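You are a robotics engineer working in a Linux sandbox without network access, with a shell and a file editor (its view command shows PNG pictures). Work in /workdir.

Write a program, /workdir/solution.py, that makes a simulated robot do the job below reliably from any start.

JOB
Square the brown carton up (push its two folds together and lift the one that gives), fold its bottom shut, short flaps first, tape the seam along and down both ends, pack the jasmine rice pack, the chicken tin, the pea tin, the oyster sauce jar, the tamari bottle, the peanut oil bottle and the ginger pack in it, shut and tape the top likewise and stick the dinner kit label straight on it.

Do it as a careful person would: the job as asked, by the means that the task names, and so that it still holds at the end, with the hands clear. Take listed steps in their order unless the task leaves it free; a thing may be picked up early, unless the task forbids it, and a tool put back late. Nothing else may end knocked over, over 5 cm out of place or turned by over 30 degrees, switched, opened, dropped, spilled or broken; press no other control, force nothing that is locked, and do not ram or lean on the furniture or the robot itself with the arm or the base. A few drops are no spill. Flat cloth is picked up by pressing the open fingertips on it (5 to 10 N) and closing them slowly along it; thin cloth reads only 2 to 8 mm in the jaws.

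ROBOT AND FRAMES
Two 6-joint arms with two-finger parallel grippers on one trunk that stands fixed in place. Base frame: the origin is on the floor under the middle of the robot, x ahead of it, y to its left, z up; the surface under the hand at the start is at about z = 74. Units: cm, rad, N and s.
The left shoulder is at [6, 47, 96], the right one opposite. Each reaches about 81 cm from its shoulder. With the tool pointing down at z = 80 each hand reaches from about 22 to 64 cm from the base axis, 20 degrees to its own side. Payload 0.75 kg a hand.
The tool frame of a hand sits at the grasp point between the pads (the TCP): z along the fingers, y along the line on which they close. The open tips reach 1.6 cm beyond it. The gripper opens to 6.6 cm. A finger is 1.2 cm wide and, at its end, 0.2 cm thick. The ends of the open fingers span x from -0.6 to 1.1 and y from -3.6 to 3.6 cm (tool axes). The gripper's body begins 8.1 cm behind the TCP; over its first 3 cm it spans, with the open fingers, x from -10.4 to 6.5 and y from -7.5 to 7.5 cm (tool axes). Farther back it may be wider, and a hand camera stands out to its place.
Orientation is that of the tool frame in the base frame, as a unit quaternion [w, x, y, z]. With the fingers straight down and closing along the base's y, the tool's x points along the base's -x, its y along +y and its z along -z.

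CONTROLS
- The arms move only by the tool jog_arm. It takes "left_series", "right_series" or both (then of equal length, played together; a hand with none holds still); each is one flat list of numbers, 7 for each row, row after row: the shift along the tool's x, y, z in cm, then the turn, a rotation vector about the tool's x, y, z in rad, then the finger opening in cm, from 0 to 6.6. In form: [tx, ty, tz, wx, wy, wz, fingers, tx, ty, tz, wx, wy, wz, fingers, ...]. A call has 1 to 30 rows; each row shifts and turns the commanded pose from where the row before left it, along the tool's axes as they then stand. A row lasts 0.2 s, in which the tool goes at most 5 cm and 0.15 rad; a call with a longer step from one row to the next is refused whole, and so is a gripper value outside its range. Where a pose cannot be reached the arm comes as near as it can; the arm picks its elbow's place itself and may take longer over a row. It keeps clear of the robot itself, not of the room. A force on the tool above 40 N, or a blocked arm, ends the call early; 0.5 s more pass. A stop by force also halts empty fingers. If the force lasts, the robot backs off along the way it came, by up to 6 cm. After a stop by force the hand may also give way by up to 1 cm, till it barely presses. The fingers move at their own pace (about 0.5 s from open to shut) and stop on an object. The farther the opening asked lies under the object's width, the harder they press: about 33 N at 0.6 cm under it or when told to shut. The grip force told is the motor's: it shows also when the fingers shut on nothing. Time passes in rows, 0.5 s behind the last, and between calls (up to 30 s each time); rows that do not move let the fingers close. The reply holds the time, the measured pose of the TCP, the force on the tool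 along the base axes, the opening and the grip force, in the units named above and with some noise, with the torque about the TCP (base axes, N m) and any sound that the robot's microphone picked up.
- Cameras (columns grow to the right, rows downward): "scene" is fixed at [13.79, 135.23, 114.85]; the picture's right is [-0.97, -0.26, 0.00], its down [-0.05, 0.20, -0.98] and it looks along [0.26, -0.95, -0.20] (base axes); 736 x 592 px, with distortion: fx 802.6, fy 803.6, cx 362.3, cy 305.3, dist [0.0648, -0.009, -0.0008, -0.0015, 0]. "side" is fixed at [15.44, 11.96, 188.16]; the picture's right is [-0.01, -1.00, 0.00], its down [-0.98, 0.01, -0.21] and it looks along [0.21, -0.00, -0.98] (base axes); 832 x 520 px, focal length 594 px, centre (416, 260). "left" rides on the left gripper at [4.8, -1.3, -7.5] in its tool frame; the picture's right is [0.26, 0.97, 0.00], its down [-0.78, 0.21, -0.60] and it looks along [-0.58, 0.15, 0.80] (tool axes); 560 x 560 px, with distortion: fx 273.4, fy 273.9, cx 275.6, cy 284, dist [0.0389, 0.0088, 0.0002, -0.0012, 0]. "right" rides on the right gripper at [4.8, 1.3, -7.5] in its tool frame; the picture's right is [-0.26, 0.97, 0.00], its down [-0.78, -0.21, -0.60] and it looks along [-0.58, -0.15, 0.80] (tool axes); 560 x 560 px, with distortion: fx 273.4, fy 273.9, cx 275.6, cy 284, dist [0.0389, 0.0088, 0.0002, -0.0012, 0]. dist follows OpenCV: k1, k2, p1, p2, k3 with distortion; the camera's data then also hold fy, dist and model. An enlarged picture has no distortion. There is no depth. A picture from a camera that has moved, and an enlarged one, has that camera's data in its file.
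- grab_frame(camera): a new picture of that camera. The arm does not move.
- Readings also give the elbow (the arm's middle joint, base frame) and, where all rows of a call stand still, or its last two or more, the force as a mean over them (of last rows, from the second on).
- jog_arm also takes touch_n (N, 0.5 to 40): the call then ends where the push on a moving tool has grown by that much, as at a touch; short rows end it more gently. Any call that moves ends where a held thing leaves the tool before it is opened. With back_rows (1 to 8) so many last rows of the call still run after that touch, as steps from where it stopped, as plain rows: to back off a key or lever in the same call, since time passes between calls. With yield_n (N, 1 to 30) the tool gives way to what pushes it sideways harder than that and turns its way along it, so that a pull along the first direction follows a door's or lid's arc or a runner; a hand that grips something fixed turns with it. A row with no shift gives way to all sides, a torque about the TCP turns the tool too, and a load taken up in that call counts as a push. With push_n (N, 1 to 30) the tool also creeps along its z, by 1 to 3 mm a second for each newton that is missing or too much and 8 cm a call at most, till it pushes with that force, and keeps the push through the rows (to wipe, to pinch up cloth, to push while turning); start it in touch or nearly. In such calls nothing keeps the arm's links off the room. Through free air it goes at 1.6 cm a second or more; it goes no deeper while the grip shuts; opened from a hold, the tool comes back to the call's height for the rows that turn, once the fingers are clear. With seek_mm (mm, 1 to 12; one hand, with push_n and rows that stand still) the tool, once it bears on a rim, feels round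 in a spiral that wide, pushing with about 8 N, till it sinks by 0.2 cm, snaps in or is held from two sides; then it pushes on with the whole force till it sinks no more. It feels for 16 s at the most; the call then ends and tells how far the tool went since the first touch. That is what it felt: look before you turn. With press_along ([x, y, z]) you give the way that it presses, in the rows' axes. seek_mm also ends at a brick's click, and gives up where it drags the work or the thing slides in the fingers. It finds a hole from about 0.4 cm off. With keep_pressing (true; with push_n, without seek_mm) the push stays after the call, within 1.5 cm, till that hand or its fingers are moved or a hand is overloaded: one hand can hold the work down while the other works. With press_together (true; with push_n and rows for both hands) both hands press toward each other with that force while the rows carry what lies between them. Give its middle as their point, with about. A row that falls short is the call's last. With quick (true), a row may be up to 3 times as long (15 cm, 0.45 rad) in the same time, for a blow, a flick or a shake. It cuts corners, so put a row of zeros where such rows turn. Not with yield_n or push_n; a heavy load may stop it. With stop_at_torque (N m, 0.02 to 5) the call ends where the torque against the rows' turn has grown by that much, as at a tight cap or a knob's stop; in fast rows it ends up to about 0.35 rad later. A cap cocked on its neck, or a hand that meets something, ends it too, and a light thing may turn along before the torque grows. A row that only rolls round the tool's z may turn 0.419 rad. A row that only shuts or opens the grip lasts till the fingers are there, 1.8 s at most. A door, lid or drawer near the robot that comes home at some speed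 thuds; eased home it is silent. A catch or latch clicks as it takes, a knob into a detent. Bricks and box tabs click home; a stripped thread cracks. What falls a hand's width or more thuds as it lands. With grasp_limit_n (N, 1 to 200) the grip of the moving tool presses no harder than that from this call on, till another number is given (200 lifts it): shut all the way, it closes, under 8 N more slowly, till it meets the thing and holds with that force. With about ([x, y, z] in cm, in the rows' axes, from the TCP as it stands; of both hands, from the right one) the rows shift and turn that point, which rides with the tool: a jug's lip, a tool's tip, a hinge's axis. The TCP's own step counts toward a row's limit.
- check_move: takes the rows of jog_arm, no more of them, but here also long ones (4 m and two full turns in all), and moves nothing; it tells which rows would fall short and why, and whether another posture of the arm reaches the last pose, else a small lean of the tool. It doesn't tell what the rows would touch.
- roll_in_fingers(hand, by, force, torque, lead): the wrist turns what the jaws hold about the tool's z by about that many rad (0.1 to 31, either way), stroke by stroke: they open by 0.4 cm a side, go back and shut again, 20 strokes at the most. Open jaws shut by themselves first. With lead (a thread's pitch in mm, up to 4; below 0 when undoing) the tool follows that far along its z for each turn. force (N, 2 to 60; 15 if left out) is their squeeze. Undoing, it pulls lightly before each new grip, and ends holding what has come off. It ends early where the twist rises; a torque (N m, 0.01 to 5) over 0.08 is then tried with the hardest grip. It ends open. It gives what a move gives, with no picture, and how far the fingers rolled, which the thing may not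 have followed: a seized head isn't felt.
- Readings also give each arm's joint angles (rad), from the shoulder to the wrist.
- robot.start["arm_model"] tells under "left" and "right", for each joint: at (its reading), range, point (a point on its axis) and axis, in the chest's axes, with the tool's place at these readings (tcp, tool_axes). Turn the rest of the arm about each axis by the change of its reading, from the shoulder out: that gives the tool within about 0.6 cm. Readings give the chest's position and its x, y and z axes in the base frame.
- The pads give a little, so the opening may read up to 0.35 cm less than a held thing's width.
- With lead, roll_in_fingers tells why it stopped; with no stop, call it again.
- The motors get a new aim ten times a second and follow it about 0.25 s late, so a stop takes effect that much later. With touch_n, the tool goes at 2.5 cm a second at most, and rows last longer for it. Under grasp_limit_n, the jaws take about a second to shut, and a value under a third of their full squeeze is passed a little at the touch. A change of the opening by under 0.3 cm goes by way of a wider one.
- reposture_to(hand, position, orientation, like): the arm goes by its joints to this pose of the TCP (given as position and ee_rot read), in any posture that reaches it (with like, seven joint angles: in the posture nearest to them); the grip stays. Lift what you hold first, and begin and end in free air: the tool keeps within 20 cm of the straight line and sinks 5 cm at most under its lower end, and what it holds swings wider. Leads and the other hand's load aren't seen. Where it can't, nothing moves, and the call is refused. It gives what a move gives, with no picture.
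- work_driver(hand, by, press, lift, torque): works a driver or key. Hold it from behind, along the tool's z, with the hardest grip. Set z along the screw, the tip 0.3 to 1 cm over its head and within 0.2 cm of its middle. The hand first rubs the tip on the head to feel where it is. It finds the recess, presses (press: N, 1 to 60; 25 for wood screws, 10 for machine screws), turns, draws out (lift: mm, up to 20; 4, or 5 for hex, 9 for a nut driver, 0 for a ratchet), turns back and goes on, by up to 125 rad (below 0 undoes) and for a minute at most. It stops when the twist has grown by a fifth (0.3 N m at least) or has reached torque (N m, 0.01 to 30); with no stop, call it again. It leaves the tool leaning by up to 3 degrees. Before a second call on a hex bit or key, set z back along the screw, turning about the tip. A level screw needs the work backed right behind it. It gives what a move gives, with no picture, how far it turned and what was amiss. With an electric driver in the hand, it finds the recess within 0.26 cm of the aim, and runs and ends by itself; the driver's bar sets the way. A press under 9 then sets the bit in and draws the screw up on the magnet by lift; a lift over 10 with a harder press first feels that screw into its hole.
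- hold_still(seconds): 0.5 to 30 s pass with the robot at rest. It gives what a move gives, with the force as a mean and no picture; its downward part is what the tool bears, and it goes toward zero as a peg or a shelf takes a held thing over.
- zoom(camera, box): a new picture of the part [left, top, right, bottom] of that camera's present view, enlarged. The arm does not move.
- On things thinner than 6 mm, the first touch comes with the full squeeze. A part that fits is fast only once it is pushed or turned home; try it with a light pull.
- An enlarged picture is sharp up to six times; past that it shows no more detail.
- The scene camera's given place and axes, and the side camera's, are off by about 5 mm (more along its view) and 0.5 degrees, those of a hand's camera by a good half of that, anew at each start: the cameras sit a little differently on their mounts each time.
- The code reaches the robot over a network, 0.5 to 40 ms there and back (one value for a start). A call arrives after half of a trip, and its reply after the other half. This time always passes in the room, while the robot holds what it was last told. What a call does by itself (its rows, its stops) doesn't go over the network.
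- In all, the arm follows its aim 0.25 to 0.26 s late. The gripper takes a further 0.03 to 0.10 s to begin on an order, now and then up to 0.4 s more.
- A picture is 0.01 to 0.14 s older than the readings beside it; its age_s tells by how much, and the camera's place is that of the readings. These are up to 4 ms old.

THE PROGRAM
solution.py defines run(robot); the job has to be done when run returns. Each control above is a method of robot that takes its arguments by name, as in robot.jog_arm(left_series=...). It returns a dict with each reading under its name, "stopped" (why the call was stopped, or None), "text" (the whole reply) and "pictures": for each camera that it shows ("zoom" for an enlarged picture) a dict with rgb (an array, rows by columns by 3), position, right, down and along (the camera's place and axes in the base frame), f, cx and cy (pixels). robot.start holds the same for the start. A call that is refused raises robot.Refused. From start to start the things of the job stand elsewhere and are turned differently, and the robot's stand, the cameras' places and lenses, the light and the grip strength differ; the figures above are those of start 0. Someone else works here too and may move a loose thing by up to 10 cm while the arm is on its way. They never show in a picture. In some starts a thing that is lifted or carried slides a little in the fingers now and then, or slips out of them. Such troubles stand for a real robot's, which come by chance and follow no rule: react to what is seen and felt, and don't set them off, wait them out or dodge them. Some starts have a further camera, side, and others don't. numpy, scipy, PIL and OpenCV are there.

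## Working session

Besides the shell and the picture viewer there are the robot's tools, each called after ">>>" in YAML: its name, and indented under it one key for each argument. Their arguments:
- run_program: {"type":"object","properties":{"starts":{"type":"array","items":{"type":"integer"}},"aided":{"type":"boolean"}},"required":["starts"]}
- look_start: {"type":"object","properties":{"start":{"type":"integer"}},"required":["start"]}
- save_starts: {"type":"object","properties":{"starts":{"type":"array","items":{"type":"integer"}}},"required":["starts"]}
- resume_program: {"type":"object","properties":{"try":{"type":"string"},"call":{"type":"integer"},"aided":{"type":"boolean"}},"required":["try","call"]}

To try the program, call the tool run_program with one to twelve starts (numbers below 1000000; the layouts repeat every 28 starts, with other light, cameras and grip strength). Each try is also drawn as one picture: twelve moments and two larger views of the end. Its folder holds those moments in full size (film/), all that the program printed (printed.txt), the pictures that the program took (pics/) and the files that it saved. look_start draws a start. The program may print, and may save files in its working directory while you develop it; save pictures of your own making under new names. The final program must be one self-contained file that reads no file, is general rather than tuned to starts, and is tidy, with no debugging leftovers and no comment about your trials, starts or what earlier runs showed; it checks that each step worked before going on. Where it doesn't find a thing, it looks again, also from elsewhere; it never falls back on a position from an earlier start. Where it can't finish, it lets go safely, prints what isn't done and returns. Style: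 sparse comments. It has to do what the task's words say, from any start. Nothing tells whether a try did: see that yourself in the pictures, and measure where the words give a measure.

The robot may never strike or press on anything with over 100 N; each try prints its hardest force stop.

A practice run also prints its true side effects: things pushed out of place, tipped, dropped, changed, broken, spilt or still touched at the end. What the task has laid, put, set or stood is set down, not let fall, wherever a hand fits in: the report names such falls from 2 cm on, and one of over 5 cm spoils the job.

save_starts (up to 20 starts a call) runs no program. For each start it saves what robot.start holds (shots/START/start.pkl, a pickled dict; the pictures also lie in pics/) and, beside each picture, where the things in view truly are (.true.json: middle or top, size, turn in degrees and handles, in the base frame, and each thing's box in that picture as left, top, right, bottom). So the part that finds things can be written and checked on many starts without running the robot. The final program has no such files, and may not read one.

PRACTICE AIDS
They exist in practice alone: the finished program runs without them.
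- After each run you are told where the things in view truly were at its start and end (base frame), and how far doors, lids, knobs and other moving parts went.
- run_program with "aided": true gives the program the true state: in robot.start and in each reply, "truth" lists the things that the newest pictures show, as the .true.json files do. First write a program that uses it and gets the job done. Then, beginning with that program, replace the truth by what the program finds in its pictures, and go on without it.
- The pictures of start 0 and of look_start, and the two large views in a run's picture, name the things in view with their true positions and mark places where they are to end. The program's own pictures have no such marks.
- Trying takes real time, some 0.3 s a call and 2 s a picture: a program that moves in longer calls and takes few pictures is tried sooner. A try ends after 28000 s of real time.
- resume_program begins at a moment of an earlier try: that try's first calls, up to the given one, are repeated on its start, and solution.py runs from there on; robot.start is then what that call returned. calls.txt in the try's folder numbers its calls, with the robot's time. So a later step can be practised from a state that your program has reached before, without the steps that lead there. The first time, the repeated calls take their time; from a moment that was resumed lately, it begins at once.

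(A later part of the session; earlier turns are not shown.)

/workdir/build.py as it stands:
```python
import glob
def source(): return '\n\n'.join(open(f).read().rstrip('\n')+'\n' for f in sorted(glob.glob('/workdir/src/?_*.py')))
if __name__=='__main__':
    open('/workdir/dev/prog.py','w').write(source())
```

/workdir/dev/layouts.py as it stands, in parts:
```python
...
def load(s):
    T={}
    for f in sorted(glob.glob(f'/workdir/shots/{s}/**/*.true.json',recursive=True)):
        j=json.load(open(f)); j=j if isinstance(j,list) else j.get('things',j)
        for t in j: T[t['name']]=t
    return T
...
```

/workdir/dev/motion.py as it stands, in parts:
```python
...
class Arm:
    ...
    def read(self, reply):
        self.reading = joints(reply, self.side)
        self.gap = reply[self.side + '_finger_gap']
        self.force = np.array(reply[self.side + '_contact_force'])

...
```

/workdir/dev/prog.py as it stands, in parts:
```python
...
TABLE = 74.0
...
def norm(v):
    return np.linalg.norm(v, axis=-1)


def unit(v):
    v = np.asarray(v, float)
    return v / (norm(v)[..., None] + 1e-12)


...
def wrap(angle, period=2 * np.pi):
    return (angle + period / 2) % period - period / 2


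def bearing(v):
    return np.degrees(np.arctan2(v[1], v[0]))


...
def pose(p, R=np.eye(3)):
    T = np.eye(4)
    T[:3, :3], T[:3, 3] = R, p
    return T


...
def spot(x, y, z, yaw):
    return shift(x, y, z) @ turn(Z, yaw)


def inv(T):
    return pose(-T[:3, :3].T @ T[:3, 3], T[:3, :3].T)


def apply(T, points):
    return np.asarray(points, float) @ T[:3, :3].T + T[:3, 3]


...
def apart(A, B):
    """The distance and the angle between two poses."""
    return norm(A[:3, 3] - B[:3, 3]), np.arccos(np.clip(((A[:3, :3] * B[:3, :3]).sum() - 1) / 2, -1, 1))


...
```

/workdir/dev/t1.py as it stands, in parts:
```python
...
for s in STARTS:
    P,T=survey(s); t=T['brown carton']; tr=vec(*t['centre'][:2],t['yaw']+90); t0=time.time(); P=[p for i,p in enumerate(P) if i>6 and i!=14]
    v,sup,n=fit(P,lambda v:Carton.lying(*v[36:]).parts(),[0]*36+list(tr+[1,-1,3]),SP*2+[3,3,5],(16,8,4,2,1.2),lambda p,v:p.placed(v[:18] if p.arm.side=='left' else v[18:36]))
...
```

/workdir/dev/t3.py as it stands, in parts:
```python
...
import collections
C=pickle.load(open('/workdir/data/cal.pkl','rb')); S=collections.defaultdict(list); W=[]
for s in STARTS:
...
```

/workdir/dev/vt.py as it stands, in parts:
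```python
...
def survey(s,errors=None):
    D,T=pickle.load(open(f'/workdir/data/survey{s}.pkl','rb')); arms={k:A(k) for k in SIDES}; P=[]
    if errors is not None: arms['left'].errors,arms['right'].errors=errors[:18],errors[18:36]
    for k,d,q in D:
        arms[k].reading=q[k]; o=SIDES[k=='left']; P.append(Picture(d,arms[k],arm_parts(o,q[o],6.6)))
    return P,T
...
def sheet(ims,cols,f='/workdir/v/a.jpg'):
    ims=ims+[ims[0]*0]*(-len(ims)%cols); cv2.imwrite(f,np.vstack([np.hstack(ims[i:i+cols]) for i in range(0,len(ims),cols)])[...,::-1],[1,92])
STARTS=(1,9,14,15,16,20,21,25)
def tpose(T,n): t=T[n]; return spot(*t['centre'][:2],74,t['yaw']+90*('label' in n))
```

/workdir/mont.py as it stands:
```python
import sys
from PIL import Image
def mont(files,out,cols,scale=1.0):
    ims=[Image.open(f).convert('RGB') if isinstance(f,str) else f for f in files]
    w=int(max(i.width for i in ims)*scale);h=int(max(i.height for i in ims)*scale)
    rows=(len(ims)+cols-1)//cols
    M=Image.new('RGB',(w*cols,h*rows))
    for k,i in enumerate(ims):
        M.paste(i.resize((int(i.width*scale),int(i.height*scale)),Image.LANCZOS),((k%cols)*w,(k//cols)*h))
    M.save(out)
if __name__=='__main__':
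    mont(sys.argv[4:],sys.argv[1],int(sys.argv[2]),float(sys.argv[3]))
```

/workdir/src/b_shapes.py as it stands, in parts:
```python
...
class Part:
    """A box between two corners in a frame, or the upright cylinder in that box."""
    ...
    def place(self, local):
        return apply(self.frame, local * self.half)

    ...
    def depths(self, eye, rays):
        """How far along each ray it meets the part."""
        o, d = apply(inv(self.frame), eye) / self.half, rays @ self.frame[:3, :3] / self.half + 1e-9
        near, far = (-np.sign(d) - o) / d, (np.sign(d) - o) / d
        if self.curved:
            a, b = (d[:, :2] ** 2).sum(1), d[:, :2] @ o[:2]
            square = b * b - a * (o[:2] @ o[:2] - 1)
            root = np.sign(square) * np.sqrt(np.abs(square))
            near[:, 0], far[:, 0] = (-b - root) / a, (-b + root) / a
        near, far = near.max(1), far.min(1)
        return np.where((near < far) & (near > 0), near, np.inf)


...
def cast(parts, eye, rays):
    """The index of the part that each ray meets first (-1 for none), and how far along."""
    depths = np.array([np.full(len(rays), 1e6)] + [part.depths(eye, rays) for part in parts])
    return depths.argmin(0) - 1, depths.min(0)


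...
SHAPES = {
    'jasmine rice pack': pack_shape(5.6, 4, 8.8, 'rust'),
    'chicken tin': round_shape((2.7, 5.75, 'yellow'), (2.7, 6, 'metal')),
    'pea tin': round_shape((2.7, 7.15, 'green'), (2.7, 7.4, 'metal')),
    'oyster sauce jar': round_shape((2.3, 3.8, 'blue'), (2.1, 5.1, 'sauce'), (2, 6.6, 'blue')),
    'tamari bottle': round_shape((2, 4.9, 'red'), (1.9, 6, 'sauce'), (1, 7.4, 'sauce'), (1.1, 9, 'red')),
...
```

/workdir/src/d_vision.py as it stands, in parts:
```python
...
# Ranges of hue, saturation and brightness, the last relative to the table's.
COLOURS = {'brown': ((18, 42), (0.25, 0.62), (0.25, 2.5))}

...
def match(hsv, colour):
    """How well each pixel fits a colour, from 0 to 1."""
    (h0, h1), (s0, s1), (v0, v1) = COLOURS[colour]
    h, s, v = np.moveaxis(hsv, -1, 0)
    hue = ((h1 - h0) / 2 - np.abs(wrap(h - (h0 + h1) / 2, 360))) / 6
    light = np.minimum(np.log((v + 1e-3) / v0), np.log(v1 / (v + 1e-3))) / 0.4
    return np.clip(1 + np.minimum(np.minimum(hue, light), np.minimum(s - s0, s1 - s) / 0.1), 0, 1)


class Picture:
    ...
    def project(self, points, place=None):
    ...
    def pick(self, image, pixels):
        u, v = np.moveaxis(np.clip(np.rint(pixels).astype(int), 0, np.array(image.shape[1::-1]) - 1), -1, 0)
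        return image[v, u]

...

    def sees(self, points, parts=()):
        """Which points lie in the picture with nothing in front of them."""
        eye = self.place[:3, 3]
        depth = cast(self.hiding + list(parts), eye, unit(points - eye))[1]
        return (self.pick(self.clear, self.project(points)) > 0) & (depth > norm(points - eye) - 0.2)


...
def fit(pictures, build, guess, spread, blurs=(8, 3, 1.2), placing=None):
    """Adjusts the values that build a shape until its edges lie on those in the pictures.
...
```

```bash
cd /workdir/src && python3 - <<'E'
import re
s=open('d_vision.py').read()
s=s.replace("""COLOURS = {'brown': ((18, 42), (0.25, 0.62), (0.25, 2.5))}""","""ANY = (-360, 360)
COLOURS = {'brown': ((22, 39), (0.25, 0.62), (0.25, 2.5)), 'amber': ((22, 34), (0.48, 1), (0.3, 2.5)),
           'yellow': ((36, 48), (0.45, 1), (0.3, 2.5)), 'rust': ((8, 18), (0.42, 1), (0.3, 2.5)),
           'red': ((-14, 7), (0.35, 1), (0.3, 2.5)), 'green': ((90, 150), (0.25, 1), (0.2, 2.5)),
           'blue': ((205, 232), (0.38, 1), (0.3, 2.5)), 'purple': ((260, 305), (0.25, 1), (0.25, 2.5)),
           'black': (ANY, (0, 0.35), (0.01, 0.38)), 'sauce': (ANY, (0, 0.7), (0.01, 0.42)),
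           'metal': (ANY, (0, 0.22), (0.35, 9)), 'white': (ANY, (0, 0.18), (0.7, 9))}""").replace("360))) / 6","360))) / 4")
s=s.replace("""    def sees(self, points, parts=()):""","""    def shows(self, colour):
        return match(self.hsv(cv2.blur(self.rgb, (2, 2))[::2, ::2]), colour)

    def sees(self, points, parts=()):""")
s+='''

def likeness(pictures, parts, frames, count=150):
    """For each frame, how far the parts' colours fill their outline there and not its surroundings."""
    rng = np.random.default_rng(0)
    share = np.array([np.sort(part.half + 0.5)[1:].prod() for part in parts])
    chosen = [parts[k] for k in rng.choice(len(parts), count, p=share / share.sum())]
    cloud = np.array([apply(part.frame, rng.uniform(-1, 1, 3) * (1.2 * part.half + 0.8)) for part in chosen])
    frames = np.array(frames)
    points = (cloud @ frames[:, :3, :3].swapaxes(1, 2) + frames[:, None, :3, 3]).reshape(-1, 3)
    colours = np.array([part.colour for part in parts] + [''])
    sums = np.zeros((4, len(points)))
    for picture in pictures:
        pixels = picture.project(points)
        seen = np.flatnonzero(picture.pick(picture.clear, pixels))
        if len(seen):
            eyes = np.einsum('fi,fij->fj', picture.place[:3, 3] - frames[:, :3, 3], frames[:, :3, :3])[seen // count]
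            expected = colours[cast(parts, eyes, unit(cloud[seen % count] - eyes))[0]]
            hsv = picture.hsv(picture.pick(picture.rgb, pixels[seen]))
            fits = {colour: match(hsv, colour) for colour in set(colours) - {'', 'metal', 'white'}}
            sums[:, seen] += [sum(fits[c] * (expected == c) for c in fits), sum(expected == c for c in fits),
                              np.max(list(fits.values()), 0) * (expected == ''), expected == '']
    good, inside, stray, outside = sums.reshape(4, -1, count).sum(2)
    return good / (inside + count / 10) - (stray + count / 30) / (outside + count / 10) * 0.7


def table_grid(step):
    return np.array([(x, y, TABLE) for x in np.arange(18, 84, step) for y in np.arange(-66, 66, step)])


def colour_map(pictures, points, colours, width=1):
    """The share of pixels in any of the colours around each point, as a mean over the pictures."""
    total, count = 0, 0.2
    for picture in pictures:
        pixels = picture.project(points)
        seen = picture.pick(picture.clear, pixels)
        size = max(1, round(width * picture.focal[0] / 80))
        image = cv2.blur(np.max([picture.shows(colour) for colour in colours], 0), (size, size))
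        total, count = total + seen * picture.pick(image, pixels / 2), count + seen
    return total / count


def best_views(pictures, point, count=5):
    """The nearest pictures that show a point and what lies around it."""
    around = point + 3 * np.vstack([np.eye(3), -np.eye(3)])
    rated = [(p.sees(around).mean() ** 2 / norm(p.place[:3, 3] - point), p) for p in pictures]
    return [p for _, p in sorted(rated, key=lambda r: -r[0])[:count]]


def refine(pictures, shape, frame, blurs=(6, 2.5, 1.2)):
    """Fits a shape that lies on the table near a frame; returns its frame and how well it fits."""
    values, support, _ = fit(pictures, lambda v: shape(frame @ spot(v[0], v[1], 0, v[2])), (0, 0, 0), (1.5, 1.5, 15), blurs)
    frame = frame @ spot(values[0], values[1], 0, values[2])
    return frame, support * max(0, likeness(pictures, shape(np.eye(4)), [frame], 400)[0])


def search(pictures, shape, yaws, allowed=lambda points: True):
    """Looks for a shape all over the table; returns its best frame and how well it fits."""
    parts = shape(np.eye(4))
    main = max(parts, key=lambda part: part.half.prod())
    size = main.half[:2].min()
    grid = table_grid(max(1, size / 4))
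    colours = {part.colour for part in parts} - {'metal', 'white', 'sauce'}
    hint = np.prod([colour_map(pictures, grid + Z * main.frame[2, 3], [c], 2.5 * size) for c in colours], 0) * allowed(grid)
    cells = grid[np.argsort(-hint)[:min(300, 1200 // len(yaws))]]
    frames = [spot(*cell, yaw) @ pose(-main.frame[:3, 3] * (1, 1, 0)) for cell in cells for yaw in yaws]
    scores = likeness(pictures, parts, frames, 80)
    results = []
    while len(results) < 3:
        frame = frames[scores.argmax()]
        results.append(refine(best_views(pictures, apply(frame, main.frame[:3, 3])), shape, frame))
        scores[[d < 3 and a < 0.4 for d, a in (apart(frame, other) for other in frames)]] = -9
    return max(results, key=lambda r: r[1])
'''
open('d_vision.py','w').write(s)
s=open('b_shapes.py').read()
s=s.replace("""            a, b = (d[:, :2] ** 2).sum(1), d[:, :2] @ o[:2]
            square = b * b - a * (o[:2] @ o[:2] - 1)""","""            a, b, c = ((u * v)[..., :2].sum(-1) for u, v in ((d, d), (d, o), (o, o)))
            square = b * b - a * (c - 1)""")
open('b_shapes.py','w').write(s)
E
cd ../dev; cat > t4.py <<'E'
from vt import *
C=pickle.load(open('/workdir/data/cal.pkl','rb')); ims=[]
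for s in STARTS:
    P,T=survey(s); t=T['brown carton']; t0=time.time()
    F,q=search(P[:7],lambda T:[Part(T,(-13.5,-27,0),(13.5,11,1),'brown')],range(-45,46,10)); o=f"{s} flat {F[:2,3]-t['centre'][:2]} {bearing(F[:3,0])-t['yaw']-90:.0f} q{q:.2f}"
    P,T=survey(s,C[s]); G=spot(*t['centre'][:2],0,t['yaw']+90)@inv(spot(*C[s][36:38],0,C[s][38]))
    for n in SHAPES:
        F,q=search(P,SHAPES[n],range(0,180,30) if 'pack' in n else range(-180,180,15) if n[0] in 'rd' else [0]); F=G@F; E=tpose(T,n)
        o+=f" |{n[:3]} {F[0,3]-E[0,3]:.1f},{F[1,3]-E[1,3]:.1f}"+(f" {wrap(bearing(F[:3,0])-bearing(E[:3,0]),180 if 'pack' in n else 360):.0f}d" if 'pack' in n or n[0] in 'rd' else '')+f" q{q:.2f}"
    print(o,'%.0fs'%(time.time()-t0))
    g=np.stack(np.meshgrid(np.arange(90,12,-1/3),np.arange(70,-70,-1/3),[74.],indexing='ij'),-1)[:,:,0]; S=[]
    for p in P: u=p.project(g); S.append(np.where(p.pick(p.clear,u)[...,None]>0,p.pick(p.rgb,u)/p.white*190,np.nan))
    im=np.nan_to_num(np.nanmedian(S,0)).clip(0,255).astype(np.uint8); im[::30,::3]=im[::3,::30]=(0,0,255); cv2.putText(im,str(s),(3,20),0,.7,(255,255,0),2); ims.append(im)
sheet(ims,4)
E
python3 -W ignore t4.py
```

```text
1 flat [-1.59 -0.5 ] 1 q0.36 |jas 0.0,-0.2 -2d q0.46 |chi 0.1,-0.2 q0.38 |pea 0.3,0.1 q0.37 |oys 0.1,-0.1 q0.52 |tam 0.3,0.1 q0.59 |pea -14.7,-40.3 q0.01 |gin 0.2,-0.1 -2d q0.53 |red -0.6,-0.0 -1d q0.49 |din -0.5,0.2 0d q0.50 7s
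9 flat [-0.43 -2.22] 1 q0.38 |jas 0.2,0.0 -5d q0.42 |chi -0.0,0.0 q0.21 |pea -0.3,0.0 q0.22 |oys -0.0,0.1 q0.52 |tam -0.1,-0.1 q0.65 |pea -0.0,0.2 q0.44 |gin -0.1,-0.0 -1d q0.62 |red -0.7,0.1 -0d q0.23 |din -13.2,56.2 -76d q0.01 6s
14 flat [-2.09 -0.47] 1 q0.35 |jas 0.2,-0.1 1d q0.58 |chi -0.8,-0.0 q0.37 |pea -0.4,-0.4 q0.37 |oys -0.1,-0.3 q0.55 |tam 0.3,0.1 q0.59 |pea -30.8,-0.8 q0.03 |gin 0.1,0.0 -1d q0.52 |red -1.0,0.0 -0d q0.49 |din -1.0,-0.0 -1d q0.46 6s
15 flat [-2.55 -0.05] -4 q0.19 |jas -0.1,-0.0 0d q0.65 |chi -0.0,-0.1 q0.33 |pea 0.0,0.1 q0.31 |oys 0.1,0.1 q0.57 |tam -0.0,0.1 q0.52 |pea -33.2,-0.9 q0.00 |gin 0.2,-0.1 -0d q0.43 |red -0.2,0.0 -0d q0.48 |din -0.0,0.2 -0d q0.58 6s
16 flat [-0.51  0.7 ] 3 q0.40 |jas -0.1,0.2 3d q0.65 |chi -0.3,-0.0 q0.33 |pea -0.2,0.0 q0.36 |oys -0.1,0.1 q0.65 |tam -0.2,-0.1 q0.68 |pea -0.4,0.0 q0.51 |gin -0.2,-0.1 0d q0.51 |red -0.2,-0.0 -1d q0.50 |din 0.1,0.4 1d q0.43 6s
20 flat [-0.4  -0.05] 1 q0.42 |jas -0.0,-0.0 0d q0.58 |chi 0.0,-0.1 q0.38 |pea 0.0,-0.1 q0.46 |oys 0.1,-0.1 q0.56 |tam 0.1,0.0 q0.61 |pea 0.0,-0.0 q0.39 |gin 0.2,-0.3 2d q0.39 |red -0.4,-0.1 -1d q0.55 |din -0.2,0.1 0d q0.43 7s
21 flat [-1.11 -0.71] 0 q0.22 |jas 0.1,-0.2 2d q0.50 |chi -0.3,-0.0 q0.37 |pea -0.1,-0.2 q0.27 |oys -0.1,-0.2 q0.53 |tam 0.1,-0.0 q0.57 |pea -0.0,-0.1 q0.48 |gin 0.1,-0.0 0d q0.55 |red -0.5,0.2 0d q0.49 |din -0.4,0.1 0d q0.46 6s
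25 flat [ 1.18 -0.34] 1 q0.28 |jas 0.4,0.3 7d q0.45 |chi -0.2,-0.0 q0.38 |pea 0.0,-1.2 q0.35 |oys 0.0,-0.2 q0.48 |tam 0.1,-0.4 q0.39 |pea 0.3,0.4 q0.26 |gin -0.0,-0.1 -0d q0.38 |red -0.6,-0.2 -1d q0.25 |din -29.6,-2.5 134d q0.00 6s
```

View /workdir/v/a.jpg

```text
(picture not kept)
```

```bash
cd /workdir
ls runs/041*/v_* runs/053*/v_* runs/054*/v_*; python3 mont.py v/a.jpg 3 0.8 runs/041*/v_*_b.jpg runs/053*/v_*_g.jpg $(ls runs/054*/v_*hand.jpg | head -1); grep -h "gun in hand" runs/04[14]*/log.txt runs/053*/log.txt; grep -h -A3 "free" runs/032*/log.txt | head -3 | cut -c1-120; sed -n 1,22p dev/p3.py
```

```text
runs/041_start26/v_133_a.jpg
runs/041_start26/v_142_b.jpg
runs/041_start26/v_145_(12.6, -3, 3).jpg
runs/041_start26/v_147_(11.6, -3, 3).jpg
runs/041_start26/v_149_(10.6, -3, 3).jpg
runs/041_start26/v_151_(10.6, -1, 5).jpg
runs/041_start26/v_153_(10.6, 1.3, 5).jpg
runs/041_start26/v_155_(10, 2, 5).jpg
runs/053_start26/v_321_g.jpg
runs/053_start26/v_342_down.jpg
runs/053_start26/v_347_off.jpg
runs/053_start26/v_350_off.jpg
runs/053_start26/v_352_off.jpg
runs/053_start26/v_363_l.jpg
runs/053_start26/v_364_l.jpg
runs/053_start26/v_365_l.jpg
runs/053_start26/v_366_t.jpg
runs/054_start26/v_364_sheet.jpg
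runs/054_start26/v_369_far.jpg
runs/054_start26/v_375_open.jpg
runs/054_start26/v_378_shut.jpg
runs/054_start26/v_380_up.jpg
runs/054_start26/v_382_up2.jpg
runs/054_start26/v_384_off.jpg
runs/054_start26/v_385_hand.jpg
runs/054_start26/v_387_level.jpg
runs/054_start26/v_388_hand.jpg
   gun in hand [ 4.  -1.4  3.2] pitch 36 yaw 0 roller [15.3  3.7 11.6]
   gun in hand [ 4.4 -1.4  2.9] pitch 36 yaw -1 roller [15.8  3.4 11.3]
   gun in hand [ 4.3 -1.5  2.9] pitch 36 yaw -1 roller [15.7  3.4 11.3]
   gun in hand [ 4.7 -1.2  3.3] pitch 35 yaw 2 roller [16.1  4.4 11.4]
   gun in hand [ 4.  -1.4  3.2] pitch 40 yaw 1 roller [14.8  3.7 12.1]
   gun in hand [ 4.3 -1.5  3.1] pitch 40 yaw -1 roller [15.1  3.3 12.2]
   gun in hand [ 4.2 -1.6  2.9] pitch 41 yaw -1 roller [14.9  3.2 12.1]
   gun in hand [ 4.3 -1.9  3.2] pitch 37 yaw 3 roller [15.4  3.8 11.6]
60 free S=86.9 bb=-1 fb=-1 rb=1 ton[38.1, 7.8, 88.0] y-177 t91 | l e[-0.   0.2 -0.4] F[ 1 -3 -2] g6.6 | r e[ 0.1  0.2 -0
62  S=86.9 bb=-1 fb=-1 lb=1 rb=1 ton[42.9, 7.3, 87.7] y-177 t90 | l e[-0.   0.2 -0.3] F[ 3 -3 -2] g6.6 | r e[ 0.1 -0.  -
## mark sq call 63
import sys; sys.path.insert(0,'/workdir/dev')
from kin import *
from scipy.optimize import minimize
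np.set_printoptions(precision=1,suppress=True,linewidth=200)
# name, half x, half y (closing), round, height, grip width, shoulder height
IT=[('rice',2.8,2,0,8.8,4,8.8),('chicken',2.7,2.7,1,6,5.4,6),('pea',2.7,2.7,1,7.4,5.4,7.4),('oyster',2.3,2.3,1,6.6,3.9,5),('tamari',2,2,1,9,2.2,6.5),('oil',1.8,1.8,1,8,2.2,5.7),('ginger',2.2,1.5,0,6,3,6)]
K=pose([39,-1,74.65],turn(Z,-25)); S=apply(inv(K),SHOULDER['left'])
def hand(g):
    P=[]
    for z in(1.6,.6,-.4,-1.4,-2.4,-3.4,-4.4,-5.6):
        th=min(2.5,.25+(1.6-z)*.42); b=-.4-(1.6-z)*.333; f=.9+(1.6-z)*.264
        P+=[(x,s*(g/2+t),z) for s in(1,-1) for x in(b,.2,f) for t in(0,th)]
    P+=[(x,y,-7.7) for x in(-3.6,3) for y in(-7.5,-4,0,4,7.5)]+[(7,y,-7.8) for y in(-3.5,1)]+[(-10.9,y,-10.6) for y in(-2.5,2.5)]
    return np.array(P)
HP=[hand(i[5]+.5) for i in IT]
def sd2(P,it,v):
    d=P[:,:2]-v[:2]
    if it[3]: return np.hypot(*d.T)-it[1]
    c,s=np.cos(v[2]),np.sin(v[2]); q=np.abs(d@[[c,-s],[s,c]])-it[1:3]; return np.hypot(*np.maximum(q,0).T)+np.minimum(q.max(1),0)
def comb(a,b): return np.hypot(np.maximum(a,0),np.maximum(b,0))+np.minimum(np.maximum(a,b),0)
A=np.linspace(0,6.283,17)[:-1]
def outline(it,v):
```

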